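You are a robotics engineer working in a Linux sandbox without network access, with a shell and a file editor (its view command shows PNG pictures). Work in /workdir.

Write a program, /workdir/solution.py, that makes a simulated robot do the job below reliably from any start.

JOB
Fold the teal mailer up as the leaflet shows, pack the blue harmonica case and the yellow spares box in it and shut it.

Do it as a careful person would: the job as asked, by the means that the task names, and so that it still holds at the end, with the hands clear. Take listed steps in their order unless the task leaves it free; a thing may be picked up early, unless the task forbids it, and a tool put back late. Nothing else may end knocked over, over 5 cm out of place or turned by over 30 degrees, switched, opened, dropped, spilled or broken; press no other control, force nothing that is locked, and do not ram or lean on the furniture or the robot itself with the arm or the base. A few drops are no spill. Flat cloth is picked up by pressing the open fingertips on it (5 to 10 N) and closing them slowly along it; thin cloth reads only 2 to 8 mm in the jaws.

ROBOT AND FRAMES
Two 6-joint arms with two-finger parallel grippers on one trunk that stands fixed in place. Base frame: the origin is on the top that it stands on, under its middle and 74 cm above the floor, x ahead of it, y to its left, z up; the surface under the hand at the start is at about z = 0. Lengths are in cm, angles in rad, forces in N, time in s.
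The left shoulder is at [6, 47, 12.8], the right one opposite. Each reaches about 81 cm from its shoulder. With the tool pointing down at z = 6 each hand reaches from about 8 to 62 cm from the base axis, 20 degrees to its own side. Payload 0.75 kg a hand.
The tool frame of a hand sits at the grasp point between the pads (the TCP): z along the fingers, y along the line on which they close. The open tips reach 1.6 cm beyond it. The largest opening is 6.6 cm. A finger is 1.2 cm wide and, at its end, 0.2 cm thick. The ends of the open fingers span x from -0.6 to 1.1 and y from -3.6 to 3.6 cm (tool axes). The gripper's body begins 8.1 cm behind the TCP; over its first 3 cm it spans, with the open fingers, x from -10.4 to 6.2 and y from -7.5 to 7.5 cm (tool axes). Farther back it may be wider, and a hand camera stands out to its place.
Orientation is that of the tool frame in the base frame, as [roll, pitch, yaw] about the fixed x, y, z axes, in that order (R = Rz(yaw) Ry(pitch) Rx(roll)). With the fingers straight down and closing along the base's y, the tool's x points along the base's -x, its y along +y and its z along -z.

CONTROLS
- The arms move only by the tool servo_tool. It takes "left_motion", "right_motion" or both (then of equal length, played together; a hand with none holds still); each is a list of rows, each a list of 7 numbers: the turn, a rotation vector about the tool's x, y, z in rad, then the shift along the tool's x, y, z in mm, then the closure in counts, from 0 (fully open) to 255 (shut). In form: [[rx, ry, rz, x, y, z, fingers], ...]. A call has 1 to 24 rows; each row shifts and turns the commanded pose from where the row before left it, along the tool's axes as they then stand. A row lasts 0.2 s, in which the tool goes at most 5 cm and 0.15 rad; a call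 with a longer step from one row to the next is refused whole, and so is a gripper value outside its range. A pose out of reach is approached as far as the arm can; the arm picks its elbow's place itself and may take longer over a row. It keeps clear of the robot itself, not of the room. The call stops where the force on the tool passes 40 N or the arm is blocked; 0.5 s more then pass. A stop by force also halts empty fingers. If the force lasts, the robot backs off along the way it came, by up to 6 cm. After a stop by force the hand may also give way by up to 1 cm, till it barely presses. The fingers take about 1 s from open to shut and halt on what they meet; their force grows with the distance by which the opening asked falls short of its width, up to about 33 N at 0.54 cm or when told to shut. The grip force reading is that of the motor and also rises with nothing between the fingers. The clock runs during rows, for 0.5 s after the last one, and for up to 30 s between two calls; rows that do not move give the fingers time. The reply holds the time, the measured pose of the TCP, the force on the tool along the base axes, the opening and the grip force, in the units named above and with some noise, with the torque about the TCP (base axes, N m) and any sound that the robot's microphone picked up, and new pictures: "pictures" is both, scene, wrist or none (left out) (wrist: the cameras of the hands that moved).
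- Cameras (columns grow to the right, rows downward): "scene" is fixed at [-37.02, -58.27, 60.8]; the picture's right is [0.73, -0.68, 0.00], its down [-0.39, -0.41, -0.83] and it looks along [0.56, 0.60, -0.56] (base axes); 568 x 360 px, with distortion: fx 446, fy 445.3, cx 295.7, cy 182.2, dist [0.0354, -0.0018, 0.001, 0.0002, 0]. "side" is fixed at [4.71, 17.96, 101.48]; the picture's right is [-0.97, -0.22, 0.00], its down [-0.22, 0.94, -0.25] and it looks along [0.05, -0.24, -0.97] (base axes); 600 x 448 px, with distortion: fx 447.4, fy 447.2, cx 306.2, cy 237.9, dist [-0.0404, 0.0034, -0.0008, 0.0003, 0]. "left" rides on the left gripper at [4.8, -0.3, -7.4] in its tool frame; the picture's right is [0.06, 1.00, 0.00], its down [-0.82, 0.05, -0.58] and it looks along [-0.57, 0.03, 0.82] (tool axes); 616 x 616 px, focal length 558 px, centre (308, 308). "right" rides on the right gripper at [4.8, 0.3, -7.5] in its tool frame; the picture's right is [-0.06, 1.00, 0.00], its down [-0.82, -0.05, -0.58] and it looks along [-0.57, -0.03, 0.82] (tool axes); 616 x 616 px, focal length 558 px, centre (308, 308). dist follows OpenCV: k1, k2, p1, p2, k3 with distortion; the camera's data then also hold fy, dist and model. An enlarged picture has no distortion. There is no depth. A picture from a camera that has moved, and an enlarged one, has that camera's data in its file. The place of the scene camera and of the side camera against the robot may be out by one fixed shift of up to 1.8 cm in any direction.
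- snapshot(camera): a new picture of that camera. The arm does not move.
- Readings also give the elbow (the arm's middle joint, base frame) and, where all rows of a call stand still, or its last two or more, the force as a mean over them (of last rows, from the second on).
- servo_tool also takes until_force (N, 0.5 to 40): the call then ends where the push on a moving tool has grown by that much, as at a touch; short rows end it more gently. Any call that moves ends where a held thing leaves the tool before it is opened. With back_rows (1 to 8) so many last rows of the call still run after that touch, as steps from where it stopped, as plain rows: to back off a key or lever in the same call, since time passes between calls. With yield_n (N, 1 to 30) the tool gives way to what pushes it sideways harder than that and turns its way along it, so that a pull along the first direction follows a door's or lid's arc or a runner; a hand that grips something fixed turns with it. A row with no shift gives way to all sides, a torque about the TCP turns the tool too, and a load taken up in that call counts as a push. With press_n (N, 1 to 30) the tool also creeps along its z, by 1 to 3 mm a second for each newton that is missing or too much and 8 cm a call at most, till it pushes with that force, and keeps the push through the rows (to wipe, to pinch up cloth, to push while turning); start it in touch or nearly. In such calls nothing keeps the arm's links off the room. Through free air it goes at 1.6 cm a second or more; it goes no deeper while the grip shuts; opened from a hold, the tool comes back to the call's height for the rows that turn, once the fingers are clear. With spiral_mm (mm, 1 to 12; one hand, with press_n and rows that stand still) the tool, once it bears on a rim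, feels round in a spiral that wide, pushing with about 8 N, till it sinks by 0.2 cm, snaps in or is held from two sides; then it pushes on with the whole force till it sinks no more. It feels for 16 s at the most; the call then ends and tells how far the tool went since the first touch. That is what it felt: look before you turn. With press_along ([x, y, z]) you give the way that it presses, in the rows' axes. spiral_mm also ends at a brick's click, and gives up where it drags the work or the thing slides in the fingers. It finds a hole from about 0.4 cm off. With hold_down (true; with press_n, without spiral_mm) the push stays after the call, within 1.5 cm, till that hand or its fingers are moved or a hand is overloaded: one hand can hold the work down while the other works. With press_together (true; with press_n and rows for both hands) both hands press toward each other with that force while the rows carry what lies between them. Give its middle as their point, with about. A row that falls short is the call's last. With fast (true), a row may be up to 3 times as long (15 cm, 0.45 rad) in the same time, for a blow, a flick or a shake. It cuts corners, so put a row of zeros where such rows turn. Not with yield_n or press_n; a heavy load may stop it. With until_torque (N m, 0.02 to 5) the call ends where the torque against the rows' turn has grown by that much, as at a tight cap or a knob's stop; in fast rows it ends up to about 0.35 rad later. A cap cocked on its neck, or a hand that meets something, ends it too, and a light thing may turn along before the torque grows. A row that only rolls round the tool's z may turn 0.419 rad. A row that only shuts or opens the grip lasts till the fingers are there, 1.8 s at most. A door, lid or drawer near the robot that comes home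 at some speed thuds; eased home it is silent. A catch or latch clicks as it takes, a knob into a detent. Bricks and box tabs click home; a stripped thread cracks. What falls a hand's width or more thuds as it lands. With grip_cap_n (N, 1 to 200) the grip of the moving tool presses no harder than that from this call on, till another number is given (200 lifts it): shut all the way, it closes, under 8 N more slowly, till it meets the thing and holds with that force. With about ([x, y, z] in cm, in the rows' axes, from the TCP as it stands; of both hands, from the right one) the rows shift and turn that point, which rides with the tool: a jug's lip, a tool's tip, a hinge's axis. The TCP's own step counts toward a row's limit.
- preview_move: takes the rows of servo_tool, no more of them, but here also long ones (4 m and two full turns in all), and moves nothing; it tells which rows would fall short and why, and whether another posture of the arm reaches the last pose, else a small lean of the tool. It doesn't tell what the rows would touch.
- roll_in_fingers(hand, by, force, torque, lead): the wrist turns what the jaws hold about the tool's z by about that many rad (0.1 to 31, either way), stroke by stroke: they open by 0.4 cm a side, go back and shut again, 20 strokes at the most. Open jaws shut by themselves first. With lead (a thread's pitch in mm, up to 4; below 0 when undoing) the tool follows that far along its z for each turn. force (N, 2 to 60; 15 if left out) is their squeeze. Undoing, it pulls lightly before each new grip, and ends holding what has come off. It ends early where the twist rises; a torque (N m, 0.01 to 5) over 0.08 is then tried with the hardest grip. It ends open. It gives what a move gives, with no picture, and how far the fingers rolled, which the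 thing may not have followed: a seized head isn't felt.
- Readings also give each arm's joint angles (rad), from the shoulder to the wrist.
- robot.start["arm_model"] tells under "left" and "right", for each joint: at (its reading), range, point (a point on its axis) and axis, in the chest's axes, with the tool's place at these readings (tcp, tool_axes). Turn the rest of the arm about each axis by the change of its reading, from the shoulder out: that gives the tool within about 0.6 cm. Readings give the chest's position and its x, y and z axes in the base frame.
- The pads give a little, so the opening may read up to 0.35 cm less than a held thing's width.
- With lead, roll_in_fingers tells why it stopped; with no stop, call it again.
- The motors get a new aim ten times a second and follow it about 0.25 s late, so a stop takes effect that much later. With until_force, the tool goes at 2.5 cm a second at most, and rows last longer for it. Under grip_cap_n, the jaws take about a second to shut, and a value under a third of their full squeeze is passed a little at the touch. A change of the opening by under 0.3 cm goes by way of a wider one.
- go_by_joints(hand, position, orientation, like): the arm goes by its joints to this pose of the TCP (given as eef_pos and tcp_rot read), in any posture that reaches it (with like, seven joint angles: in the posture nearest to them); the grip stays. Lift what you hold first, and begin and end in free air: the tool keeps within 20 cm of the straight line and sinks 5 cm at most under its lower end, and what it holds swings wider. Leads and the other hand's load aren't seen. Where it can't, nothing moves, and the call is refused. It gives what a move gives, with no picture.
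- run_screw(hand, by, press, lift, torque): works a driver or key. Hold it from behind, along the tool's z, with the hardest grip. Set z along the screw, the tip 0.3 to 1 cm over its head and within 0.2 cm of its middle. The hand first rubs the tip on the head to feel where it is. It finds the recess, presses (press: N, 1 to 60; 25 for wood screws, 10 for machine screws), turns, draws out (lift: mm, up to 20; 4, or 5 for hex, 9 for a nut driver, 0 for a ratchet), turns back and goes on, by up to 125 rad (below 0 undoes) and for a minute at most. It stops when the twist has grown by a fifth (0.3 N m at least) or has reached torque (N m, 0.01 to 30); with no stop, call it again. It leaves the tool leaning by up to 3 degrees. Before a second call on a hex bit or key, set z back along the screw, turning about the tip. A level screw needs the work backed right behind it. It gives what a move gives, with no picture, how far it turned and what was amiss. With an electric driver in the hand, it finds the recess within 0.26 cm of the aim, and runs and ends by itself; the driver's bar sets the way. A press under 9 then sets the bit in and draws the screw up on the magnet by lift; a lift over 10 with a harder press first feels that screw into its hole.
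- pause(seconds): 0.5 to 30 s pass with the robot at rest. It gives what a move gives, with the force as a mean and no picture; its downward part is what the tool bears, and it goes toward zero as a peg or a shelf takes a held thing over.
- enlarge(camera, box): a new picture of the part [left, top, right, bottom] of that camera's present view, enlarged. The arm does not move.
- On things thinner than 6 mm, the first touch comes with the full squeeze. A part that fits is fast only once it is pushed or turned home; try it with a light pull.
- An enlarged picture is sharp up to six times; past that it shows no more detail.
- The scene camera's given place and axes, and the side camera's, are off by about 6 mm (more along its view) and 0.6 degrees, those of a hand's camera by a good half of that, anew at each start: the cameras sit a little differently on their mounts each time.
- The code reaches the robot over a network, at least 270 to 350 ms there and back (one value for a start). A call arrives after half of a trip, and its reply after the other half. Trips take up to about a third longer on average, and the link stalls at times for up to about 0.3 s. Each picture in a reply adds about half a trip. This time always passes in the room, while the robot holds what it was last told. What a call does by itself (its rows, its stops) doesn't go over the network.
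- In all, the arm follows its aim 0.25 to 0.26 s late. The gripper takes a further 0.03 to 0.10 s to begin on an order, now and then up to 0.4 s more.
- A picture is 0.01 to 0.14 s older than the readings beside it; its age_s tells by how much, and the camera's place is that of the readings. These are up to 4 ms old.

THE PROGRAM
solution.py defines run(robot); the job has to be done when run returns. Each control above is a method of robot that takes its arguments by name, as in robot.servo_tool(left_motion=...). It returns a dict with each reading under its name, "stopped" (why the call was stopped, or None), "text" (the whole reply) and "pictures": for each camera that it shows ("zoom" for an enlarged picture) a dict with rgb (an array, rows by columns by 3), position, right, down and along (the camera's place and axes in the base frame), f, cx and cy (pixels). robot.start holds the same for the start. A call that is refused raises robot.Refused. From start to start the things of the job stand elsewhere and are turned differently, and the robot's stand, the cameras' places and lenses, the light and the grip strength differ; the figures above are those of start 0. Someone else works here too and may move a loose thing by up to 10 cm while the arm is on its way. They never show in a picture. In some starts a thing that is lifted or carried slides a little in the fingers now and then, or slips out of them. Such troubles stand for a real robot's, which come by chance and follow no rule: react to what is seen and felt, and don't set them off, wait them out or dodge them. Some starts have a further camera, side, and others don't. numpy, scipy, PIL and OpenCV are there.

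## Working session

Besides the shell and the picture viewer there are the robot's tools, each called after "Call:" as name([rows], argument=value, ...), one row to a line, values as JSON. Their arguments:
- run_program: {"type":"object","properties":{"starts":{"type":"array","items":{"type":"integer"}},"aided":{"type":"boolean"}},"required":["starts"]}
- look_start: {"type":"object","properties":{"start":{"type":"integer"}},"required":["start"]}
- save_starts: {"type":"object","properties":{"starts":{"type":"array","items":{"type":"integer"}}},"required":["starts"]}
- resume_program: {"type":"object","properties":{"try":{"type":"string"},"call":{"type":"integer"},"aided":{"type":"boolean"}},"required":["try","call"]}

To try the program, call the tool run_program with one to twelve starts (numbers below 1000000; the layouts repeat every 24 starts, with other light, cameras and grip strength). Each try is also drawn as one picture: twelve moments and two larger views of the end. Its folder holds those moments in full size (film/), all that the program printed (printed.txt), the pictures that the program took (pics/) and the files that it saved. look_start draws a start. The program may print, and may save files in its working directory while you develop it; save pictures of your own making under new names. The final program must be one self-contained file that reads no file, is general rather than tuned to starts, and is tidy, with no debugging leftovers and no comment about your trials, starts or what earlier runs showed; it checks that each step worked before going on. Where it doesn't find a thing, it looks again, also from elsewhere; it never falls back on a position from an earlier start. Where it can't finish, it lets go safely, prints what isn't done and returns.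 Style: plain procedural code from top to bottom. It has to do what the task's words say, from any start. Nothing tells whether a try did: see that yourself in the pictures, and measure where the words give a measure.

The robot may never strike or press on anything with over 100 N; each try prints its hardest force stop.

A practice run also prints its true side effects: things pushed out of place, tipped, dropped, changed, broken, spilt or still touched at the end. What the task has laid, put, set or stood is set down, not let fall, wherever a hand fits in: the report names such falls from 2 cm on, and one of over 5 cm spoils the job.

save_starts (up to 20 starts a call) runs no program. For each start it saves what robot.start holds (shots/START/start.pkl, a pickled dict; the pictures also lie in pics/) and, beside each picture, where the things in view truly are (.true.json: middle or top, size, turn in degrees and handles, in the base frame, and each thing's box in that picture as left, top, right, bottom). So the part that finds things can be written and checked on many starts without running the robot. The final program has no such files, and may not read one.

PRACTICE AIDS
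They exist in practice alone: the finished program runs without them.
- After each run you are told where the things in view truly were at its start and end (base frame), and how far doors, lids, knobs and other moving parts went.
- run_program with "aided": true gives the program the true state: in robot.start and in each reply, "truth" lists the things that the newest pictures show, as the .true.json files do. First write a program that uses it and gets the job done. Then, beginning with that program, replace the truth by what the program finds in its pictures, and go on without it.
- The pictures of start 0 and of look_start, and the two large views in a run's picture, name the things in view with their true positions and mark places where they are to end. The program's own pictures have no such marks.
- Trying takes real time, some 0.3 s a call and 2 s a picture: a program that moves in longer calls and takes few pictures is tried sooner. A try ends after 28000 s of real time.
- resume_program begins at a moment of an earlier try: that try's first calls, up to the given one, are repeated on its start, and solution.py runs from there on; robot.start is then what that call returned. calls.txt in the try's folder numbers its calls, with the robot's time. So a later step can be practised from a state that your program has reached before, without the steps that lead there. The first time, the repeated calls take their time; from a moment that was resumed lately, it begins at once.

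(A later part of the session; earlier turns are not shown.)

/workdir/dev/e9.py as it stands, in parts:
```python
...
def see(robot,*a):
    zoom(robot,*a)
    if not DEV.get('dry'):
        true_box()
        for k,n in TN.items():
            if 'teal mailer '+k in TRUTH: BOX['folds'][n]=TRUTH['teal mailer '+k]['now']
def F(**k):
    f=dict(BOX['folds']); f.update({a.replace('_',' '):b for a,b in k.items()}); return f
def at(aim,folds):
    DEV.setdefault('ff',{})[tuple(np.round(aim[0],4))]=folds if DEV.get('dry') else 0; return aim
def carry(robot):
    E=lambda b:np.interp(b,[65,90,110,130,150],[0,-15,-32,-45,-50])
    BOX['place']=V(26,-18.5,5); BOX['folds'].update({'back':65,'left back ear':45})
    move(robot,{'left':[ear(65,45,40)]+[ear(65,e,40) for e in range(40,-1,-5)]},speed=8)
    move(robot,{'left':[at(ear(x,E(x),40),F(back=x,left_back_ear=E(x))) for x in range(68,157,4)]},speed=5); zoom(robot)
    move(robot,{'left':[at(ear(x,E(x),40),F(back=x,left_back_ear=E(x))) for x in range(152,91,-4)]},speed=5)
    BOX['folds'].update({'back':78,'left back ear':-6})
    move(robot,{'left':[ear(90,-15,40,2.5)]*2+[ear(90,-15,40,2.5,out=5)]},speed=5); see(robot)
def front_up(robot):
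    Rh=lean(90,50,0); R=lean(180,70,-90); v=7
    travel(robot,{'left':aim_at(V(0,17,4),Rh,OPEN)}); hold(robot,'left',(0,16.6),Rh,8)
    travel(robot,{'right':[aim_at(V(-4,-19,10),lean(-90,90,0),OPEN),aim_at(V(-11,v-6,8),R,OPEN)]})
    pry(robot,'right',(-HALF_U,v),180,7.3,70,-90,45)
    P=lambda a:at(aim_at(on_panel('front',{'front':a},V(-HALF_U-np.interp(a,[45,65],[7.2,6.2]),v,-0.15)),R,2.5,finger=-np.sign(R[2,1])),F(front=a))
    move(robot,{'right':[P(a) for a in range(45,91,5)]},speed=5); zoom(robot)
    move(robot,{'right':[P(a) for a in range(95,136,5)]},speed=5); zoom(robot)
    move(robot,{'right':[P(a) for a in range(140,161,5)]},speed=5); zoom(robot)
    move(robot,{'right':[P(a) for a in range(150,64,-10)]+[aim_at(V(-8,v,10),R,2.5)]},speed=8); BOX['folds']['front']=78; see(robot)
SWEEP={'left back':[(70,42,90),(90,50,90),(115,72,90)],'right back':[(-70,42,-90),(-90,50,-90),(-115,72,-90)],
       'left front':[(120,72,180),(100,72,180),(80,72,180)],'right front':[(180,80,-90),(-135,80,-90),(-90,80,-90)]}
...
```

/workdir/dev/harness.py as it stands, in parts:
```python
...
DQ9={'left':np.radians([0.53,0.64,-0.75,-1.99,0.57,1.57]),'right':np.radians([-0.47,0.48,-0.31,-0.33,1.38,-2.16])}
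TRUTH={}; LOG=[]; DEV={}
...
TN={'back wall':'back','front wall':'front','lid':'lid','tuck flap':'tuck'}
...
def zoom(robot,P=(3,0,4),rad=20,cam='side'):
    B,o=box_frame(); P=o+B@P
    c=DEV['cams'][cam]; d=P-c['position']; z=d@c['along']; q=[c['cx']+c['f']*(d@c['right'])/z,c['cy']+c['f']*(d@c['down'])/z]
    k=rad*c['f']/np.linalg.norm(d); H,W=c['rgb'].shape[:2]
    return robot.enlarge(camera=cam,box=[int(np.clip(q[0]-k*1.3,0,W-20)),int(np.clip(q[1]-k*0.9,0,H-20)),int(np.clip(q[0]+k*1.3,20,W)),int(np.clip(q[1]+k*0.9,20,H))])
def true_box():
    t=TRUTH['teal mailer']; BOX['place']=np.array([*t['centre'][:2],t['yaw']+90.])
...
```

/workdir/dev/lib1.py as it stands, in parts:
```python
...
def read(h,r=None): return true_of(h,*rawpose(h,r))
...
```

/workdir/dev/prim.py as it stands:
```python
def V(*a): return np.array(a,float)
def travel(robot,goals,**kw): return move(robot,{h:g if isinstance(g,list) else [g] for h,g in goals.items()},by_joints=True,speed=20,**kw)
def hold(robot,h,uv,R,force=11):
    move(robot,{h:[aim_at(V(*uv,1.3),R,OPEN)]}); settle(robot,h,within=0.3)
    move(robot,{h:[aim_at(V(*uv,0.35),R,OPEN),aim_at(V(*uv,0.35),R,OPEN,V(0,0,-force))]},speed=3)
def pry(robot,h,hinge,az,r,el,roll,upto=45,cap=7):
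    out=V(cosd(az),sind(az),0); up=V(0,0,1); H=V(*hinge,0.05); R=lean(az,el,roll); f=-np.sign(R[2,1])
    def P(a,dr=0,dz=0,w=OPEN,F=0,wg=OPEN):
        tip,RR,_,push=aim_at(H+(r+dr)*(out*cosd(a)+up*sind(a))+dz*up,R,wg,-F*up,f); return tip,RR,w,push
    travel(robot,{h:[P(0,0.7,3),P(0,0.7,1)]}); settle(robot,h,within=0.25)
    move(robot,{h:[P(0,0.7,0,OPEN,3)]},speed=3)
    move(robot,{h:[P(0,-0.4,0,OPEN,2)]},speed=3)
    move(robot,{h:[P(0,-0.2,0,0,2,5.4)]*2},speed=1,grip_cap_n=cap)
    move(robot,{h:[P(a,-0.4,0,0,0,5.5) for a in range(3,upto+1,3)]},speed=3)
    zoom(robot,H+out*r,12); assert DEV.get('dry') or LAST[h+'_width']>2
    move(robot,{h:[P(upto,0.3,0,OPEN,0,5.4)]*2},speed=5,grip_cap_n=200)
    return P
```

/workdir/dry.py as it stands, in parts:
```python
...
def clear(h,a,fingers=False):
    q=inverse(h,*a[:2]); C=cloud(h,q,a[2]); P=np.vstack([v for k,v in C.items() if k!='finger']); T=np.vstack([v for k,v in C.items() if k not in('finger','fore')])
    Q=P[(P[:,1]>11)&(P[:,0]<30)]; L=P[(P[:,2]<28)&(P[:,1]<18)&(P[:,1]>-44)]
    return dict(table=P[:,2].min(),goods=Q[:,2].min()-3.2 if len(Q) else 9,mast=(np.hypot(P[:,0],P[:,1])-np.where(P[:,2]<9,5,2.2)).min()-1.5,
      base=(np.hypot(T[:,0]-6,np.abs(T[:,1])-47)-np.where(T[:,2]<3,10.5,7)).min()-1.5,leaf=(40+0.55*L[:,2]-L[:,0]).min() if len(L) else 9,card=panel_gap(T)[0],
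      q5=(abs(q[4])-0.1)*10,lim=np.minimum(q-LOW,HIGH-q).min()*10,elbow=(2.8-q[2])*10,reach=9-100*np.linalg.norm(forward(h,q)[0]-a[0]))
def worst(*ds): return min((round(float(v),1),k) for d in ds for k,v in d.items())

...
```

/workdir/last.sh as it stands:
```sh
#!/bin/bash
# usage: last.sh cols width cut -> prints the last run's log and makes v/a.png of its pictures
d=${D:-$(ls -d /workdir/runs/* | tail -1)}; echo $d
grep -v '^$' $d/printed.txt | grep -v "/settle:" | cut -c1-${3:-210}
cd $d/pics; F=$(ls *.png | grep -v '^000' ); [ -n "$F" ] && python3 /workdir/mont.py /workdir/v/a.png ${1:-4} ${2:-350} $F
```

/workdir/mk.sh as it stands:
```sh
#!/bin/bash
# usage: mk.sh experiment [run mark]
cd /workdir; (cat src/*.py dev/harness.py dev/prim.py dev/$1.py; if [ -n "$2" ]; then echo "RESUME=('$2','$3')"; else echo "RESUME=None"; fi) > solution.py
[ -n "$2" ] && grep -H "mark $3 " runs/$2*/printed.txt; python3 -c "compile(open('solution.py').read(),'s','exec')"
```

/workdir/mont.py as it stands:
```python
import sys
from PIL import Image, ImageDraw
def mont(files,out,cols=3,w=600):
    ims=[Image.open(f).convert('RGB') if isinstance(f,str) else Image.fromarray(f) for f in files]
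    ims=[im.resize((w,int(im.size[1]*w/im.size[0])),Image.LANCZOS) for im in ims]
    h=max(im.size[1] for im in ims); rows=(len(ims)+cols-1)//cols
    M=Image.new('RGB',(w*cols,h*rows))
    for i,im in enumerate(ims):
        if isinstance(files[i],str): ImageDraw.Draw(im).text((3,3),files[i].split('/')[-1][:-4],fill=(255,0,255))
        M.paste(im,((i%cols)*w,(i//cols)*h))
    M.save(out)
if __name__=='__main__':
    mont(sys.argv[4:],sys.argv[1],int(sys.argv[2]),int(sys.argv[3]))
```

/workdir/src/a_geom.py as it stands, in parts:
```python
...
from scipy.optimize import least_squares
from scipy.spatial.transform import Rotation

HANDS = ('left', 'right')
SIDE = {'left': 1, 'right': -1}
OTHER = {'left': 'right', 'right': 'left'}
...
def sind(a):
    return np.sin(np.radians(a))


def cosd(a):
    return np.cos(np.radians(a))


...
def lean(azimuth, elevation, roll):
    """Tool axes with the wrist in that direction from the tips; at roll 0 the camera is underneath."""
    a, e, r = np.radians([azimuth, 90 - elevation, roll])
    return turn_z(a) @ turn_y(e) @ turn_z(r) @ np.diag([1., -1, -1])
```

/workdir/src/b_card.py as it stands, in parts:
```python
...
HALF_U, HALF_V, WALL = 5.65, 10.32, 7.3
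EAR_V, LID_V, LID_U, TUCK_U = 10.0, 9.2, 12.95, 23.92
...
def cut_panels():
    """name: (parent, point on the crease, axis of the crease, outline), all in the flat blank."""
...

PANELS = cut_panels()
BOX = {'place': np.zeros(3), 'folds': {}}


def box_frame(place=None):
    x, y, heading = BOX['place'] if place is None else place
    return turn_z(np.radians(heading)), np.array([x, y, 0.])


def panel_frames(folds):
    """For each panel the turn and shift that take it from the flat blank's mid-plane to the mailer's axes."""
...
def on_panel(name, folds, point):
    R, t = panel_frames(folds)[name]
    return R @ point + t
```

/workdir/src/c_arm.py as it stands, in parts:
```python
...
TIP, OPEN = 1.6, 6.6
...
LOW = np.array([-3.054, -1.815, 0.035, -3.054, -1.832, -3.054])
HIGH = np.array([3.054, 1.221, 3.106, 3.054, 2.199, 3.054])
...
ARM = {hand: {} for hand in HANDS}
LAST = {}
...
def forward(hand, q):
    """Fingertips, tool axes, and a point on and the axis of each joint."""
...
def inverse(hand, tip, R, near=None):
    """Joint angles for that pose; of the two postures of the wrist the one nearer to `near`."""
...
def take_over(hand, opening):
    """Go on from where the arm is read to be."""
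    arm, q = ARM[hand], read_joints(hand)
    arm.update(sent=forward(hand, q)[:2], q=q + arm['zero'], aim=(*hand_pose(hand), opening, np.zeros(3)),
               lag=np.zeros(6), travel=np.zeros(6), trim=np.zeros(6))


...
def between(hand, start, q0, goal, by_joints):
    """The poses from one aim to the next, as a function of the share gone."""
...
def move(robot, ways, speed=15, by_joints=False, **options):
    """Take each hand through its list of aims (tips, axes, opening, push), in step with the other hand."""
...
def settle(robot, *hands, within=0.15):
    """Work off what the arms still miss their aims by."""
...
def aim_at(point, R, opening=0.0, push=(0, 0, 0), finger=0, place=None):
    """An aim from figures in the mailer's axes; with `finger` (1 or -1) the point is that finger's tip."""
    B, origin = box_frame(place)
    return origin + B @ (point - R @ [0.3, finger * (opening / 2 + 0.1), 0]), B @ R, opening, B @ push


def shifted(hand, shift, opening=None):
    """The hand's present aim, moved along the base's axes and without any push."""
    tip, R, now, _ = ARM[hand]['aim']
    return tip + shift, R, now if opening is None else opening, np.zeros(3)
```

```bash
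cd /workdir && python3 - <<'E'
s=open('dev/e9.py').read()
s=s.replace("V(26,-18.5,5)","V(26,-18.5,-2)")
s=s.replace("R=lean(180,70,-90); v=7","R=lean(180,70,-90); v=6.5").replace("lean(90,50,0)","lean(90,48,0)")
s=s[:s.index('SWEEP=')]+'''SWEEP={'left back':[(50,35,-30),(65,37,0),(95,50,20),(125,55,10),(140,55,30),(170,65,60)],'right back':[(-50,45,0),(-65,45,-30),(-95,55,-60),(-110,65,-90),(-140,65,-90),(-170,65,-60)],
       'left front':[(155,75,0)]*6,'right front':[(-165,75,30)]*6}
def sweep_aim(side,wall,e,l=3.7,up=0):
    d=1 if wall=='back' else -1; n=f'{side} {wall} ear'; f=dict(BOX['folds']); f[n]=e
    R=lean(*[np.interp(e,[-20,5,30,60,95,135],c) for c in zip(*SWEEP[f'{side} {wall}'])])
    return at(aim_at(on_panel(n,f,V(d*(HALF_U+4),SIDE[side]*(EAR_V+l),-0.5))+V(0,0,up),R),f if e>0 else F())
def sweep(robot,side,wall,via=()):
    S=lambda *a,**k:sweep_aim(side,wall,*a,**k)
    travel(robot,{side:list(via)+([S(-30,up=6),S(-30)] if wall=='front' else [S(5,8),S(-20,7),S(-25)])})
    move(robot,{side:[S(e) for e in range(-10,131,10)]},speed=6); zoom(robot)
    move(robot,{side:[S(e) for e in range(120,59,-20)]+[S(60,up=5) if wall=='front' else S(60,7,up=4)]},speed=8); BOX['folds'][f'{side} {wall} ear']=72
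def ears(robot):
    Rh=lean(90,55,0)
    move(robot,{'left':[shifted('left',V(0,0,2)),aim_at(V(-1.2,14,4),Rh,OPEN),aim_at(V(-1.2,2,4),Rh,OPEN)],'right':[aim_at(V(-9,-12,10),lean(180,70,-90))]}); hold(robot,'left',(-1.2,2),Rh,8)
    BOX['place']=V(23,-17.5,0)
    move(robot,{'left':[aim_at(V(-1.2,2,0.35),Rh,OPEN,V(0,0,-8))]},speed=5)
    move(robot,{'left':[shifted('left',V(0,0,1))]}); hold(robot,'left',(-1.2,2),Rh,8); see(robot)
    sweep(robot,'right','front'); sweep(robot,'right','back'); see(robot)
    Rr=lean(180,85,180)
    move(robot,{'left':[shifted('left',V(0,0,9))]})
    travel(robot,{'left':sweep_aim('left','front',-30,up=6)}); travel(robot,{'right':[aim_at(V(-3,-12,10),Rr,OPEN),aim_at(V(-1,-5,9),Rr,OPEN)]}); hold(robot,'right',(-1,-5),Rr,9); see(robot)
    sweep(robot,'left','front'); sweep(robot,'left','back'); see(robot)
def wall_aim(side,al,be,b,el,w,R=None):
    s=SIDE[side]; f=dict(BOX['folds']); f.update({side+' outer':al,side+' top':be/2,side+' inner':be/2})
    R=lean(s*90,el,-s*90); B=np.sign(R[:,1]@V(0,-s,0))
    return at(aim_at(on_panel(side+' inner',f,V(-1,s*(18.3+b),-0.25)),R,w,finger=B),f)
def left_wall(robot):
    h='left'; s=1; W=lambda *a:wall_aim(h,*a)
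    travel(robot,{h:aim_at(V(-1,s*22,8),lean(s*90,70,-s*90),OPEN)})
    pry(robot,h,(-1,s*18.3),s*90,7.1,70,-s*90,45)
    move(robot,{h:[aim_at(V(-1,s*27,7),lean(s*90,65,-s*90),OPEN),aim_at(V(-1,s*27,5),lean(s*90,60,-s*90))]}); move(robot,{h:[W(0,8,7.8,60,0)]},speed=5); settle(robot,h,within=0.3)
    move(robot,{h:[W(0,10,6,60,0),W(15,25,4.5,60,0),W(30,30,4,60,0),W(45,35,3.7,60,0),W(60,40,3.5,60,0)]},speed=5); zoom(robot)
    move(robot,{h:[W(75,50,3.5,60,3),W(85,70,3.7,60,OPEN),W(90,90,4,60,OPEN)]},speed=4); zoom(robot)
    move(robot,{h:[W(90,be,4,max(60,be/2),8*cosd(be/2)+0.95) for be in range(100,151,10)]},speed=2); zoom(robot)
    move(robot,{h:[W(90,be,4,max(60,be/2),8*cosd(be/2)+0.95) for be in range(160,181,10)]},speed=2); zoom(robot)
    move(robot,{h:[shifted(h,V(0,0,0),0)]*2}); zoom(robot)
    move(robot,{h:[shifted(h,V(0,0,0),4)]*2}); zoom(robot); zoom(robot,cam='scene')
STEPS=[setup,back_up,carry,front_up,ears,left_wall]
'''
open('dev/e9.py','w').write(s)
E
./mk.sh e9 016 back_up; python3 dry.py 9 2>&1 | grep -v '^$' | cut -c1-250 | tail -n +7
```

```text
runs/016_start9/printed.txt:=== mark back_up at call 28
t=46 carry:423  l leaflet -0.25 rail@21/21
t=51 carry:424  l leaflet -0.13 rail@1/23
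=== mark carry at call 30
t=68 front_up/travel:371  r limit 0.09 q6@36/36
t=81 front_up/pry:383  r limit 0.02 q6@15/15
t=82 front_up/pry:385  r limit 0.03 q6@1/2
t=85 front_up:434  r limit -0.08 q6@11/11
t=88 front_up:435  r limit -0.08 q6@1/9; r -jump -6.27 @1/9; arms 2.95 block@8/9
t=90 front_up:436  r limit 0.00 q6@1/5
t=93 front_up:437  r limit -0.08 q6@7/12; arms 2.95 block@3/12; r -jump -6.26 @7/12
=== mark front_up at call 50
t=96 ears:451  r limit -0.08 q6@7/13; r base -1.16 block@7/13; r -jump -6.26 @7/13
t=98 ears/hold:373  l card 0.55 rail-front@1/1
t=99 ears/hold:374  l card 0.39 rail-front@1/3
t=101 ears:453  l card 0.01 rail-front@2/4
t=102 ears:454  l card 0.59 rail-front@1/1
t=103 ears/hold:373  l card 0.55 rail-front@1/1
t=104 ears/hold:374  l card 0.39 rail-front@1/3
t=110 sweep/travel:371  r limit 0.04 q6@1/23; r base -0.67 block@1/23; r -elbow -2.68 @23/23; arms 2.80 block@23/23
t=114 ears/sweep:447  r -elbow -2.69 @2/16; arms 0.22 block@16/16
t=117 ears/sweep:448  arms 0.39 block@1/8; r -elbow -2.59 @4/8
t=122 sweep/travel:371  r card 0.00 block-lid@8/23; r leaflet 1.45 rail@22/23
t=128 ears/sweep:447  r -elbow -2.61 @31/36; arms 2.47 block@36/36
t=134 ears/sweep:448  r -elbow -2.61 @5/12
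t=145 ears/travel:371  r -elbow -2.55 @1/33
t=156 ears/sweep:447  arms 2.67 rail@16/16
t=165 sweep/travel:371  l card 0.01 block-tuck@10/30; l leaflet 0.58 cam@29/30
t=172 ears/sweep:447  arms 1.29 cam@38/38
t=181 ears/sweep:448  arms 2.03 cam@1/19
=== mark ears at call 86
t=212 left_wall:472  arms 0.88 rail@3/3
t=214 left_wall:473  arms 0.88 rail@1/2
t=215 left_wall:474  arms 0.88 rail@1/2
=== mark left_wall at call 109
```

```bash
cd /workdir && cat > src/d_way.py <<'E'


# ---------------------------------------------------------------- free ways

ROOM = {'leaflet': (np.array([1., 0]), 40.0)}


def shell(x, y, back, step=1.3):
    """Points on the faces of a block, in tool axes from the fingertips."""
    grid = np.stack(np.meshgrid(*[np.linspace(a, b, 2 + int((b - a) / step)) for a, b in (x, y, back)],
                                indexing='ij'), -1)
    outside = np.ones(grid.shape[:3], bool)
    outside[1:-1, 1:-1, 1:-1] = False
    return grid[outside] * [1, 1, -1]


GRIPPER = np.vstack([shell((-2.3, 2.3), (-7.5, 7.5), (9.2, 11.3)), shell((4.1, 6.2), (-1.5, 1.5), (8.7, 10.5)),
                     shell((-11.7, -6.5), (-2.2, 2.2), (11.2, 15.3), 2), shell((-6, -3), (-2.2, 2.2), (11.5, 13), 2),
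                     shell((-4, 2.5), (-3.5, 3.5), (12, 23), 2.5)])
FINGER = np.array([(x, y, -back) for back, thick in ((0, 0.15), (1.3, 0.7), (2.7, 1.3), (4, 1.85), (5.5, 2.4), (7, 2.6))
                   for x in (-0.2 - 0.35 * back, 0.85 + 0.28 * back) for y in (0, thick)])


def hand_points(hand, q, opening):
    tip, R, joints, axes = forward(hand, q)
    finger = FINGER + [0, opening / 2, 0]
    ring = [3.3 * (cosd(a) * axes[2] + sind(a) * np.cross(axes[2], axes[3])) for a in range(0, 360, 60)]
    forearm = (np.linspace(joints[2], joints[3], 10)[:, None] + ring).reshape(-1, 3)
    return np.vstack([tip + np.vstack([finger, finger * [1, -1, 1], GRIPPER]) @ R.T, forearm])


def gaps_to_card(points):
    B, origin = box_frame()
    points, gaps = (points - origin) @ B, np.full(len(points), 4.0)
    for name, (R, t) in panel_frames(BOX['folds']).items():
        close = np.flatnonzero(np.abs((points - t) @ R[:, 2]) < 4)
        local, edges = (points[close] - t) @ R, HULLS[name]
        beside = np.max(local[:, :2] @ edges[:, :2].T + edges[:, 2], axis=1, initial=0)
        gaps[close] = np.minimum(gaps[close], np.hypot(beside, local[:, 2]))
    return gaps


def clearances(hand, aims):
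    """For each aim, how near the hand comes to the card, the room, the other arm or the end of a joint."""
    joints = np.array([inverse(hand, *aim[:2]) for aim in aims])
    P = np.vstack([hand_points(hand, q, aim[2]) for q, aim in zip(joints, aims)])
    x, y, z = P.T
    other = ARM[OTHER[hand]]
    normal, edge = ROOM['leaflet']
    gaps = np.min([
        z, gaps_to_card(P),
        np.hypot(x, y) - np.where(z < 10, 6, 3.5),
        np.hypot(x - 6, np.abs(y) - 47) - np.where(z < 3, 11, np.where(z < 20, 7.5, -9)),
        np.where((y > 10) & (x < 30), z - 3.2, 9),
        np.where((y < 18) & (z < 28), edge + 0.55 * z - P[:, :2] @ normal, 9),
        np.where((y > 29) | (y < -41), z - 6, 9),
        cKDTree(hand_points(OTHER[hand], other['q'], other['aim'][2])).query(P, distance_upper_bound=6)[0] - 1.5,
    ], axis=0).reshape(len(aims), -1).min(axis=1)
    stretch = [np.linalg.norm(forward(hand, q)[0] - aim[0]) for q, aim in zip(joints, aims)]
    return np.min([gaps, 15 * np.minimum(joints - LOW, HIGH - joints).min(axis=1), 12 * (joints[:, 4] - 0.1),
                   12 * (2.85 - joints[:, 2]), 4 - 20 * np.array(stretch)], axis=0)


def leg_cost(hand, start, goal):
    length = np.linalg.norm(goal[0] - start[0]) + 10 * np.abs(inverse(hand, *goal[:2]) - inverse(hand, *start[:2]))[3:].max()
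    path = between(hand, start, inverse(hand, *start[:2]), goal, True)
    gaps = clearances(hand, [path(t) for t in np.linspace(0, 1, 2 + int(length / 2))])
    return length * (1 + np.mean(300 * np.exp(-2.5 * np.maximum(gaps, -1))))


def free_way(hand, goal):
    """The cheapest of some ways that back off first, then turn and cross over, then close in."""
    start = (*ARM[hand]['aim'][:3], np.zeros(3))
    B, s = box_frame()[0], SIDE[hand]

    def corners(aim):
        shifts = [B @ d for d in ((0, 0, 0.1), (0, 0, 5), (0, 0, 10), (0, 7 * s, 4), (-5, 0, 10), (-3, 7 * s, 10),
                                  (0, 14 * s, 7))] + [-7 * aim[1][:, 2]]
        return [(aim[0] + d, *aim[1:]) for d in shifts]

    outs = [(leg_cost(hand, start, c), c) for c in corners(start)]
    ins = [(leg_cost(hand, c, goal), c) for c in corners(goal)]
    best, way = np.inf, None
    for (a, first), (b, second) in sorted(((o, i) for o in outs for i in ins), key=lambda p: p[0][0] + p[1][0]):
        if a + b + np.linalg.norm(first[0] - second[0]) < best:
            cost = a + b + leg_cost(hand, first, second)
            if cost < best:
                best, way = cost, [first, second, goal]
    return way


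def travel(robot, hand, goal):
    return move(robot, {hand: free_way(hand, goal)}, speed=20, by_joints=True)
E
python3 - <<'E'
import re
s=open('/workdir/src/a_geom.py').read()
s=s.replace("from scipy.spatial.transform","from scipy.spatial import ConvexHull, cKDTree\nfrom scipy.spatial.transform"); open('/workdir/src/a_geom.py','w').write(s)
s=open('/workdir/src/b_card.py').read()
s=s.replace("PANELS = cut_panels()\n","PANELS = cut_panels()\nHULLS = {name: ConvexHull(panel[3]).equations for name, panel in PANELS.items()}\n"); open('/workdir/src/b_card.py','w').write(s)
E
cat > dev/prim.py <<'E'
def V(*a): return np.array(a,float)
def see(robot,*a):
    zoom(robot,*a)
    if not DEV.get('dry'):
        true_box()
        for k,n in TN.items():
            if 'teal mailer '+k in [t['name'] for t in LOG[-1]['r']['truth']]: BOX['folds'][n]=TRUTH['teal mailer '+k]['now']
def F(**k):
    f=dict(BOX['folds']); f.update({a.replace('_',' '):b for a,b in k.items()}); return f
def at(aim,folds):
    if DEV.get('dry'): DEV.setdefault('ff',{})[tuple(np.round(aim[0],4))]=folds
    return aim
def hold(robot,h,uv,R,force=9,w=OPEN):
    travel(robot,h,aim_at(V(*uv,1.5),R,w)); settle(robot,h,within=0.4)
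    move(robot,{h:[aim_at(V(*uv,0.35),R,w),aim_at(V(*uv,0.35),R,w,V(0,0,-force))]},speed=3)
def pry(robot,h,hinge,az,r,el,roll,upto=45,cap=7):
    out=V(cosd(az),sind(az),0); up=V(0,0,1); H=V(*hinge,0.05); R=lean(az,el,roll); f=-np.sign(R[2,1])
    def P(a,dr=0,dz=0,w=OPEN,F=0,wg=OPEN):
        tip,RR,_,push=aim_at(H+(r+dr)*(out*cosd(a)+up*sind(a))+dz*up,R,wg,-F*up,f); return tip,RR,w,push
    travel(robot,h,P(0,0.7,3)); move(robot,{h:[P(0,0.7,1)]}); settle(robot,h,within=0.25)
    move(robot,{h:[P(0,0.7,0,OPEN,3)]},speed=3)
    move(robot,{h:[P(0,-0.4,0,OPEN,2)]},speed=3)
    move(robot,{h:[P(0,-0.2,0,0,2,5.4)]*2},speed=1,grip_cap_n=cap)
    move(robot,{h:[P(a,-0.4,0,0,0,5.5) for a in range(3,upto+1,3)]},speed=3)
    assert DEV.get('dry') or LAST[h+'_width']>1.2
    move(robot,{h:[P(upto,0.3,0,OPEN,0,5.4)]*2},speed=5,grip_cap_n=200)
    return P
E
cat > dev/e9.py <<'E'
def setup(robot):
    true_box()
    for h in HANDS: ARM[h]['zero']=DQ9[h]; take_over(h,OPEN)
    Rh=lean(-90,80,0)
    travel(robot,'left',aim_at(V(9,17,8),lean(90,65,90),OPEN))
    hold(robot,'right',(0,0),Rh)
    BOX['place']=V(9,-16,0)
    move(robot,{'right':[aim_at(V(0,0,0.35),Rh,OPEN,V(0,0,-11))]},speed=5)
    hold(robot,'right',(9.5,-5),Rh); see(robot)
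def ear(bw,e,phi,w=0,f=0,out=0):
    folds=F(back=bw,left_back_ear=e); fl=lean(90-phi,0,90); R=panel_frames(folds)['left back ear'][0]@fl
    return at(aim_at(on_panel('left back ear',folds,V(9,12.8,-0.25*abs(f)))-out*R[:,2],R,w,finger=f),folds)
def back_up(robot):
    pry(robot,'left',(9,10),90,5.2,70,90,45)
    R1=lean(90,45,90); f=-np.sign(R1[2,1])
    move(robot,{'left':[aim_at(V(9,16.3,3),R1,3.5,finger=f),aim_at(V(9,16.3,0.5),R1,3.5,finger=f)]},by_joints=True); settle(robot,'left')
    move(robot,{'left':[aim_at(V(9,14.2,0.5),R1,3.5,finger=f),aim_at(V(9,13.2,1.5),R1,3.5,finger=f),ear(0,50,0,3.5,f),ear(0,55,40,3.5,f)]},speed=3)
    move(robot,{'left':[ear(0,55,40,w,f) for w in (2.5,1.5,0.6)]+[ear(0,55,40)]*3},speed=3)
    travel(robot,'right',aim_at(V(12,-19,7),lean(-60,60,0)))
    move(robot,{'left':[ear(b,55-b/6.5,40) for b in range(5,66,5)]},speed=4); BOX['folds']['back']=65
def carry(robot):
    E=lambda b:np.interp(b,[65,90,110,130,150],[0,-15,-32,-45,-50])
    BOX['place']=V(25.5,-18.5,1); BOX['folds'].update({'back':65,'left back ear':45})
    move(robot,{'left':[ear(65,45,40)]+[ear(65,e,40) for e in range(40,-1,-5)],'right':[shifted('right',V(0,-2,6))]},speed=8)
    move(robot,{'left':[ear(x,E(x),40) for x in range(68,157,4)]},speed=5); zoom(robot)
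    move(robot,{'left':[ear(x,E(x),40) for x in range(152,91,-4)]},speed=5)
    move(robot,{'left':[ear(90,-15,40,2.5)]*2+[ear(90,-15,40,2.5,out=5)]},speed=5)
    BOX['folds'].update({'back':78,'left back ear':-6}); BOX['place']+=V(-1.7,1.1,-8); see(robot)
def front_up(robot):
    v=6.5
    hold(robot,'left',(0,16.6),lean(90,48,0),8)
    pry(robot,'right',(-HALF_U,v),180,7.3,70,-90,45)
    def P(a):
        R=lean(180,70,np.interp(a,[60,120],[-90,-110]))
        return at(aim_at(on_panel('front',{'front':a},V(-HALF_U-np.interp(a,[45,65],[7.2,6.2]),v,-0.15)),R,2.5,finger=-np.sign(R[2,1])),F(front=a))
    move(robot,{'right':[P(a) for a in range(45,91,5)]},speed=5); zoom(robot)
    move(robot,{'right':[P(a) for a in range(95,136,5)]},speed=5); zoom(robot)
    move(robot,{'right':[P(a) for a in range(140,161,5)]},speed=5); zoom(robot)
    move(robot,{'right':[P(a) for a in range(150,64,-10)]},speed=8); BOX['folds']['front']=78; see(robot)
SWEEP={'left back':[(50,35,-30),(65,37,0),(95,50,20),(125,55,10),(140,55,30),(170,65,60)],'right back':[(-50,45,0),(-65,45,-30),(-95,55,-60),(-110,65,-90),(-140,65,-90),(-170,65,-60)],
       'left front':[(155,75,0)]*6,'right front':[(-165,75,30)]*6}
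def sweep_aim(side,wall,e,l=3.7,up=0):
    d=1 if wall=='back' else -1; n=f'{side} {wall} ear'; f=dict(BOX['folds']); f[n]=e
    R=lean(*[np.interp(e,[-20,5,30,60,95,135],c) for c in zip(*SWEEP[f'{side} {wall}'])])
    return at(aim_at(on_panel(n,f,V(d*(HALF_U+4),SIDE[side]*(EAR_V+l),-0.5))+V(0,0,up),R),f if e>0 else F())
def sweep(robot,side,wall):
    S=lambda *a,**k:sweep_aim(side,wall,*a,**k)
    travel(robot,side,S(-30))
    move(robot,{side:[S(e) for e in range(-10,131,10)]},speed=6); zoom(robot)
    move(robot,{side:[S(e) for e in range(120,59,-20)]},speed=8); BOX['folds'][f'{side} {wall} ear']=72
def ears(robot):
    travel(robot,'right',sweep_aim('right','front',-30,up=5))
    hold(robot,'left',(0,5),lean(90,50,0),8,0); see(robot)
    sweep(robot,'right','front'); sweep(robot,'right','back'); see(robot)
    travel(robot,'left',sweep_aim('left','front',-30,up=6)); hold(robot,'right',(-1,-5),lean(-110,75,90),9,0); see(robot)
    sweep(robot,'left','front'); sweep(robot,'left','back'); see(robot)
def wall_aim(side,al,be,b,el,w,R=None):
    s=SIDE[side]; f=dict(BOX['folds']); f.update({side+' outer':al,side+' top':be/2,side+' inner':be/2})
    R=lean(s*90,el,-s*90); B=np.sign(R[:,1]@V(0,-s,0))
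    return at(aim_at(on_panel(side+' inner',f,V(-1,s*(18.3+b),-0.25)),R,w,finger=B),f)
def left_wall(robot):
    h='left'; s=1; W=lambda *a:wall_aim(h,*a)
    pry(robot,h,(-1,s*18.3),s*90,7.1,70,-s*90,45); BOX['folds'][h+' inner']=21
    move(robot,{h:[aim_at(V(-1,s*27,7),lean(s*90,65,-s*90),OPEN),aim_at(V(-1,s*27,5),lean(s*90,60,-s*90))]}); move(robot,{h:[W(0,8,7.8,60,0)]},speed=5); settle(robot,h,within=0.3)
    move(robot,{h:[W(0,10,6,60,0),W(15,25,4.5,60,0),W(30,30,4,60,0),W(45,35,3.7,60,0),W(60,40,3.5,60,0)]},speed=5); zoom(robot)
    move(robot,{h:[W(75,50,3.5,60,3),W(85,70,3.7,60,OPEN),W(90,90,4,60,OPEN)]},speed=4); zoom(robot)
    move(robot,{h:[W(90,be,4,max(60,be/2),8*cosd(be/2)+0.95) for be in range(100,151,10)]},speed=2); zoom(robot)
    move(robot,{h:[W(90,be,4,max(60,be/2),8*cosd(be/2)+0.95) for be in range(160,181,10)]},speed=2); zoom(robot)
    move(robot,{h:[shifted(h,V(0,0,0),0)]*2}); zoom(robot)
    move(robot,{h:[shifted(h,V(0,0,0),4)]*2}); zoom(robot); zoom(robot,cam='scene')
STEPS=[setup,back_up,carry,front_up,ears,left_wall]
E
./mk.sh e9 016 back_up; time python3 dry.py 9 2>&1 | grep -v '^$' | cut -c1-250
```

```text
runs/016_start9/printed.txt:=== mark back_up at call 28
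=== mark setup at call 7
t=26 back_up/pry:488  arms 2.33 rail@15/15
t=27 back_up/pry:490  arms 2.96 rail@1/2
t=34 back_up:508  l q5 0.24 @6/17
t=43 back_up:511  l mast 2.43 cam@13/13
=== mark back_up at call 19
t=48 carry:515  l leaflet 1.35 rail@20/20
t=53 carry:516  l leaflet 1.45 rail@1/23
=== mark carry at call 25
t=71 front_up/pry:484  r mast 2.77 rail@1/1
t=73 front_up/pry:485  r mast 2.77 rail@1/2
t=76 front_up/pry:487  r mast 3.00 rail@4/5
=== mark front_up at call 43
t=104 hold/travel:397  l card 0.02 rail-left wing@9/9
t=105 ears/hold:479  l card 0.01 rail-left wing@1/3
t=107 sweep/travel:397  r -elbow -2.63 @4/4
t=111 ears/sweep:540  r -elbow -2.64 @2/16; arms 2.26 block@16/16
t=113 ears/sweep:541  arms 2.77 block@1/4; r -elbow -2.57 @4/4
t=119 sweep/travel:397  r -elbow -2.57 @1/29; r base -0.36 cam@4/29
t=126 ears/sweep:540  r -elbow -2.63 @21/36
t=132 ears/sweep:541  r -elbow -2.63 @5/8
t=143 hold/travel:397  r -elbow -2.62 @1/33
t=147 ears/hold:479  r card 0.86 rail-right front ear@2/3
t=160 sweep/travel:397  l leaflet -1.72 cam@32/32
t=168 ears/sweep:540  l leaflet -1.17 cam@1/38
=== mark ears at call 75
t=209 left_wall:559  arms 2.53 rail@3/3
t=210 left_wall:560  arms 2.53 rail@1/2
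t=212 left_wall:561  arms 2.53 rail@1/2
=== mark left_wall at call 98
real	0m8.444s
user	0m8.472s
sys	0m0.099s
```

```bash
cd /workdir && sed -i 's/(0,5),lean(90,50,0),8,0/(-0.5,6),lean(100,50,-45),8,0/; s/lean(-110,75,90)/lean(-100,85,90)/' dev/e9.py && sed -i "s/^def carry(robot):/def carry(robot):\n    ROOM['leaflet']=(V(1,0),44.)/" dev/e9.py && ./mk.sh e9 016 back_up; python3 dry.py 9 2>&1 | grep -v '^$' | cut -c1-250 | tail -n +13
```

```text
runs/016_start9/printed.txt:=== mark back_up at call 28
=== mark front_up at call 43
t=104 hold/travel:397  l card 0.12 rail-left front ear@10/10
t=106 ears/hold:479  l card 0.00 rail-left front ear@1/3
t=107 sweep/travel:397  r -elbow -2.63 @4/4
t=111 ears/sweep:541  r -elbow -2.64 @2/16
t=113 ears/sweep:542  r -elbow -2.57 @4/4
t=119 sweep/travel:397  r -elbow -2.57 @1/29; r base -0.36 cam@4/29
t=126 ears/sweep:541  r -elbow -2.63 @21/36
t=132 ears/sweep:542  r -elbow -2.63 @5/8
t=145 hold/travel:397  r -elbow -2.62 @1/35
t=163 sweep/travel:397  l leaflet -1.72 cam@33/33
t=171 ears/sweep:541  l leaflet -1.17 cam@1/38; arms 2.29 cam@38/38
=== mark ears at call 76
t=212 left_wall:560  arms 0.74 rail@3/3
t=213 left_wall:561  arms 0.74 rail@1/2
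t=214 left_wall:562  arms 0.74 rail@1/2
=== mark left_wall at call 99
```

```bash
cd /workdir && cat >> dry.py <<'E'
def best_hold(h,spots,work,w=0,z=0.35,n=5,azs=None,els=(50,60,70,80,90),rolls=range(-180,180,30)):
    T=cKDTree(np.vstack([hand_points(OTHER[h],inverse(OTHER[h],*a[:2]),a[2]) for a in work])); out=[]; keep=ARM[OTHER[h]].copy()
    ARM[OTHER[h]].update(q=np.array([-1.5,0,1,0,1,0]),aim=(0,0,0))
    C=[(uv,az,el,r) for uv in spots for az in (azs or SIDE[h]*np.arange(60,181,20)) for el in els for r in rolls]
    A=[aim_at(V(*uv,z),lean(az,el,r),w) for uv,az,el,r in C]; cl=clearances(h,A)
    for c,a,x in zip(C,A,cl):
        if x<-0.3: continue
        d=clear(h,a); d['arms']=T.query(hand_points(h,inverse(h,*a[:2]),w))[0].min()-1
        P=hand_points(h,inverse(h,*a[:2]),w)[:48]; d['fing']=gaps_to_card(P[P[:,2]>z+2.5]).min()+0.7
        out.append((worst(d),c[0],int(c[1]),c[2],c[3]))
    print(*sorted(out)[::-1][:n],sep='\n'); ARM[OTHER[h]].update(keep)
E
cat > /tmp/s.py <<'E'
from dry import *
BOX['place']=V(23.8,-17.4,-7); BOX['folds']={'back':79,'front':78}
best_hold('left',[(0,2),(0,5),(1.5,4)],[sweep_aim('right',w,e) for w in ('back','front') for e in (-30,30,90,130)])
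BOX['folds'].update({'right back ear':72,'right front ear':72}); print()
best_hold('right',[(0,-3),(0,-5.5),(-1.5,-6.5)],[sweep_aim('left',w,e) for w in ('back','front') for e in (-30,30,90,130)]+[wall_aim('left',90,b,4,max(60,b/2),8*cosd(b/2)+1) for b in (90,140,180)])
E
python3 - < /tmp/s.py
```

```text
((2.4, 'card'), (0, 5), 120, 70, -120)
((2.1, 'arms'), (0, 5), 140, 70, -150)
((2.0, 'card'), (0, 5), 100, 60, -90)
((1.8, 'card'), (0, 5), 100, 70, -90)
((1.8, 'card'), (0, 5), 100, 70, -120)

((1.7, 'arms'), (0, -5.5), -140, 80, -180)
((1.5, 'lim'), (-1.5, -6.5), -100, 90, 150)
((1.5, 'lim'), (-1.5, -6.5), -160, 90, -150)
((1.5, 'card'), (-1.5, -6.5), -60, 90, 150)
((1.5, 'card'), (-1.5, -6.5), -60, 80, 60)
```

```bash
cd /workdir && sed -i 's/(-0.5,6),lean(100,50,-45),8,0/(0,5),lean(110,63,-100),8,0/; s/(-1,-5),lean(-100,85,90)/(0,-5.5),lean(-140,80,180)/' dev/e9.py && ./mk.sh e9 016 back_up; python3 dry.py 9 2>&1 | grep -v '^$' | cut -c1-250 | tail -n +13 | grep -v elbow
```

```text
runs/016_start9/printed.txt:=== mark back_up at call 28
=== mark front_up at call 43
t=167 sweep/travel:397  l leaflet -1.72 cam@33/33
t=175 ears/sweep:541  l leaflet -1.17 cam@1/38
=== mark ears at call 76
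t=216 left_wall:560  arms 2.66 rail@3/3
t=217 left_wall:561  arms 2.66 rail@1/2
t=218 left_wall:562  arms 2.66 rail@1/2
=== mark left_wall at call 99
```

Call:
resume_program(try="016_start9", call=28, aided=true)

```text
start 9: the program ran to its end; ended at 87 s after 15 calls; force stops 0; side effects: harp mailer left side is still touched; picture: runs/021_start9/film.png
truly, at the start (base frame, cm): teal mailer middle [12.3, -14.1, 0.2], turned -93.0 degrees; blue harmonica case middle [12.8, 26.3, 1.8], turned -109.0 degrees; teal mailer inside top [12.7, -14.2, 0.3], turned -93.0 degrees; yellow spares box middle [6.0, 28.7, 1.3], turned -109.0 degrees; teal mailer left lid wing middle [31.2, -3.1, 0.2], turned to 0.0 degrees (shut 90.0, open 0.0); teal mailer lid middle [30.7, -15.0, 0.2], turned to -0.0 degrees (shut 90.0, open 0.0); teal mailer tuck flap middle [39.5, -15.5, 0.2], turned to -0.0 degrees (shut 90.0, open 0.0); teal mailer left back ear middle [22.0, -2.1, 0.2], turned to 0.0 degrees (shut 90.0, open 0.0); mailer leaflet middle [55.9, -16.1, 13.3], turned -106.0 degrees; teal mailer back wall middle [21.6, -14.6, 0.2], turned to -0.0 degrees (shut 90.0, open 0.0); teal mailer right lid wing middle [30.1, -26.9, 0.2], turned to 0.0 degrees (shut 90.0, open 0.0); teal mailer left outer wall middle [13.0, -0.2, 0.2], turned to -0.0 degrees (shut 90.0, open 0.0); teal mailer right back ear middle [20.8, -27.1, 0.2], turned to 0.0 degrees (shut 90.0, open 0.0); teal mailer left wall top middle [13.2, 3.8, 0.2], turned to 0.0 degrees (shut 90.0, open 0.0); teal mailer left inner wall middle [13.4, 7.7, 0.2], turned to 0.0 degrees (shut 90.0, open 0.0); red patch lead middle [41.2, 24.2, 0.3]
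truly, at the end (base frame, cm): teal mailer middle [23.4, -17.1, 0.2], turned -98.0 degrees; blue harmonica case middle [12.8, 26.3, 1.8], turned -109.0 degrees; teal mailer inside top [23.8, -17.2, 0.3], turned -98.0 degrees; yellow spares box middle [6.0, 28.7, 1.3], turned -109.0 degrees; teal mailer left wall top middle [26.1, 0.7, 0.1], turned to 1.0 degrees (shut 90.0, open 0.0); teal mailer left outer wall middle [25.5, -3.3, 0.1], turned to -0.1 degrees (shut 90.0, open 0.0); teal mailer left inner wall middle [26.6, 4.5, 0.3], turned to 0.6 degrees (shut 90.0, open 0.0); teal mailer left back ear middle [32.3, -5.8, 3.4], turned to -4.6 degrees (shut 90.0, open 0.0); teal mailer left front ear middle [16.2, -3.4, 0.2], turned to 1.3 degrees (shut 90.0, open 0.0); teal mailer front wall middle [14.2, -15.8, 0.2], turned to -0.0 degrees (shut 90.0, open 0.0); teal mailer left lid wing middle [35.1, -6.8, 12.1], turned to 0.7 degrees (shut 90.0, open 0.0); teal mailer back wall middle [30.3, -18.2, 3.6], turned to 69.2 degrees (shut 90.0, open 0.0); teal mailer right front ear middle [12.5, -28.2, 0.2], turned to 0.0 degrees (shut 90.0, open 0.0); teal mailer lid middle [33.4, -18.6, 12.1], turned to 0.7 degrees (shut 90.0, open 0.0); teal mailer right outer wall middle [21.4, -31.0, 0.2], turned to 0.0 degrees (shut 90.0, open 0.0); teal mailer right back ear middle [28.4, -30.5, 3.4], turned to -1.1 degrees (shut 90.0, open 0.0)
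truly, parts that move: teal mailer left lid wing turns from 90 (shut) to 0 (open) degrees: 0 at the start, 0 to 0.8 on the way, 0.7 at the end; teal mailer lid turns from 90 (shut) to 0 (open) degrees: -0 at the start, -0 to 0.7 on the way, 0.7 at the end; teal mailer tuck flap turns from 90 (shut) to 0 (open) degrees: -0 at the start, -0 to -0 on the way, -0 at the end; teal mailer left back ear turns from 90 (shut) to 0 (open) degrees: 0 at the start, -44 to 44 on the way, -4.6 at the end; teal mailer back wall turns from 90 (shut) to 0 (open) degrees: -0 at the start, -0 to 140.1 on the way, 69.2 at the end; teal mailer right lid wing turns from 90 (shut) to 0 (open) degrees: 0 at the start, 0 to 0.2 on the way, 0.2 at the end; teal mailer left outer wall turns from 90 (shut) to 0 (open) degrees: -0 at the start, -0.1 to 3.8 on the way, -0.1 at the end; teal mailer right back ear turns from 90 (shut) to 0 (open) degrees: 0 at the start, -6.7 to 0.1 on the way, -1.1 at the end
```

```bash
cd /workdir && ./last.sh 5 320 170 | grep -v 'travel:\|pry:'
```

```text
/workdir/runs/021_start9
29 t=52.7 carry:516 | l 7.0 12.7 3.3 e -0 -1 1 F -12 11 4 w 0.25 | r -4.2 -18.2 13.1 e 1 0 1 F 3 2 -9 w 0.00 
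30 t=58.3 carry:517 | l 3.7 11.9 3.9 e 3 1 4 F 7 -18 1 w 0.25 
31 t=None carry/zoom:445 side box[22.9, -17.8, 0.4] yaw-8 tilt2 BW=140 LBE=-44 RBE=-7
32 t=63.0 carry:518 | l 6.5 12.7 3.4 e 2 1 -1 F 1 -4 6 w 0.22 
33 t=66.2 carry:519 | l 7.3 16.4 6.2 e -1 0 -5 F 10 -13 -6 w 2.49 
34 t=None see/zoom:445 side box[22.8, -16.8, 0.2] yaw-10 BW=70 LBE=-5
=== mark carry at call 34
36 t=70.4 front_up/hold:479 | l -0.1 16.5 0.6 e -1 -1 3 F 3 4 18 w 6.55 
Traceback (most recent call last):
  File "solution.py", line 461, in run
    f(robot); mark(robot,f.__name__)
    ~^^^^^^^
  File "solution.py", line 524, in front_up
    pry(robot,'right',(-HALF_U,v),180,7.3,70,-90,45)
    ~~~^^^^^^^^^^^^^^^^^^^^^^^^^^^^^^^^^^^^^^^^^^^^^
  File "solution.py", line 489, in pry
    assert DEV.get('dry') or LAST[h+'_width']>1.2
           ^^^^^^^^^^^^^^^^^^^^^^^^^^^^^^^^^^^^^^
AssertionError
```

View /workdir/v/a.png

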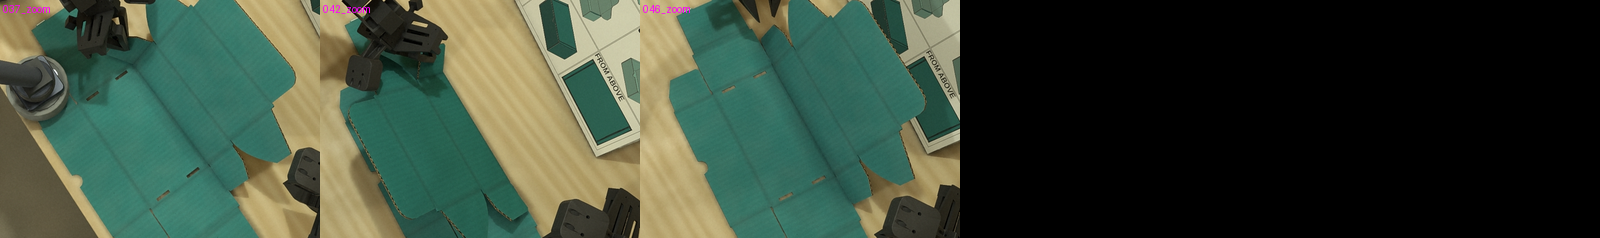

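```bash
cd /workdir && ./last.sh 5 320 170 | grep 'travel:\|pry:'
```

```text
35 t=68.9 hold/travel:397 | l -0.1 16.7 1.6 e -1 1 1 F -8 11 2 w 6.55 
37 t=76.2 pry/travel:397 | r -9.9 5.5 4.6 e 5 -10 3 F -1 -12 2 w 6.55 
38 t=77.5 pry/travel:397 | r -10.4 6.6 4.0 e 1 1 -2 F 1 -6 4 w 6.55 
39 t=78.5 front_up/pry:484 | r -10.6 6.6 2.2 e -1 1 -0 F -1 2 7 w 6.55 
40 t=79.8 front_up/pry:485 | r -10.6 6.5 1.2 e -1 -0 0 F -1 2 13 w 6.52 
41 t=81.2 front_up/pry:486 | r -9.8 6.5 1.2 e -5 0 -0 F -5 15 -2 w 6.61 
42 t=83.0 front_up/pry:487 | r -10.6 6.5 0.9 e -4 -0 -1 F -4 -11 5 w 4.96 
43 t=87.0 front_up/pry:488 | r -7.9 6.6 6.0 e -1 1 1 F -1 2 -8 w 0.00 
```

```bash
cd /workdir && cat > /tmp/s.py <<'E'
from dry import *
BOX['place']=V(23,-17,-8); BOX['folds']={'back':80,'front':110}
def P(a):
    R=lean(180,70,np.interp(a,[60,120],[-90,-110]))
    return aim_at(on_panel('front',{'front':a},V(-HALF_U-np.interp(a,[45,65],[7.2,6.2]),np.interp(a,[55,110],[2.3,-3]),-0.15)),R,2.5 if a>50 else 6,finger=-np.sign(R[2,1]))
best_hold('left',[(2.3,3),(2.3,4.5)],[P(a) for a in (0,45,70,90,120,150)],n=8,els=(45,50,55,60,65,70),rolls=range(-180,180,15))
E
python3 - < /tmp/s.py
```

```text
((0.4, 'card'), (2.3, 4.5), 100, 45, 105)
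((0.4, 'card'), (2.3, 4.5), 80, 45, -75)
((0.4, 'card'), (2.3, 3), 80, 45, -75)
((0.3, 'card'), (2.3, 4.5), 80, 50, 150)
((0.3, 'card'), (2.3, 3), 80, 50, 150)
((0.2, 'card'), (2.3, 4.5), 120, 55, 120)
((0.2, 'card'), (2.3, 4.5), 100, 50, -120)
((0.2, 'card'), (2.3, 4.5), 100, 45, -105)
```

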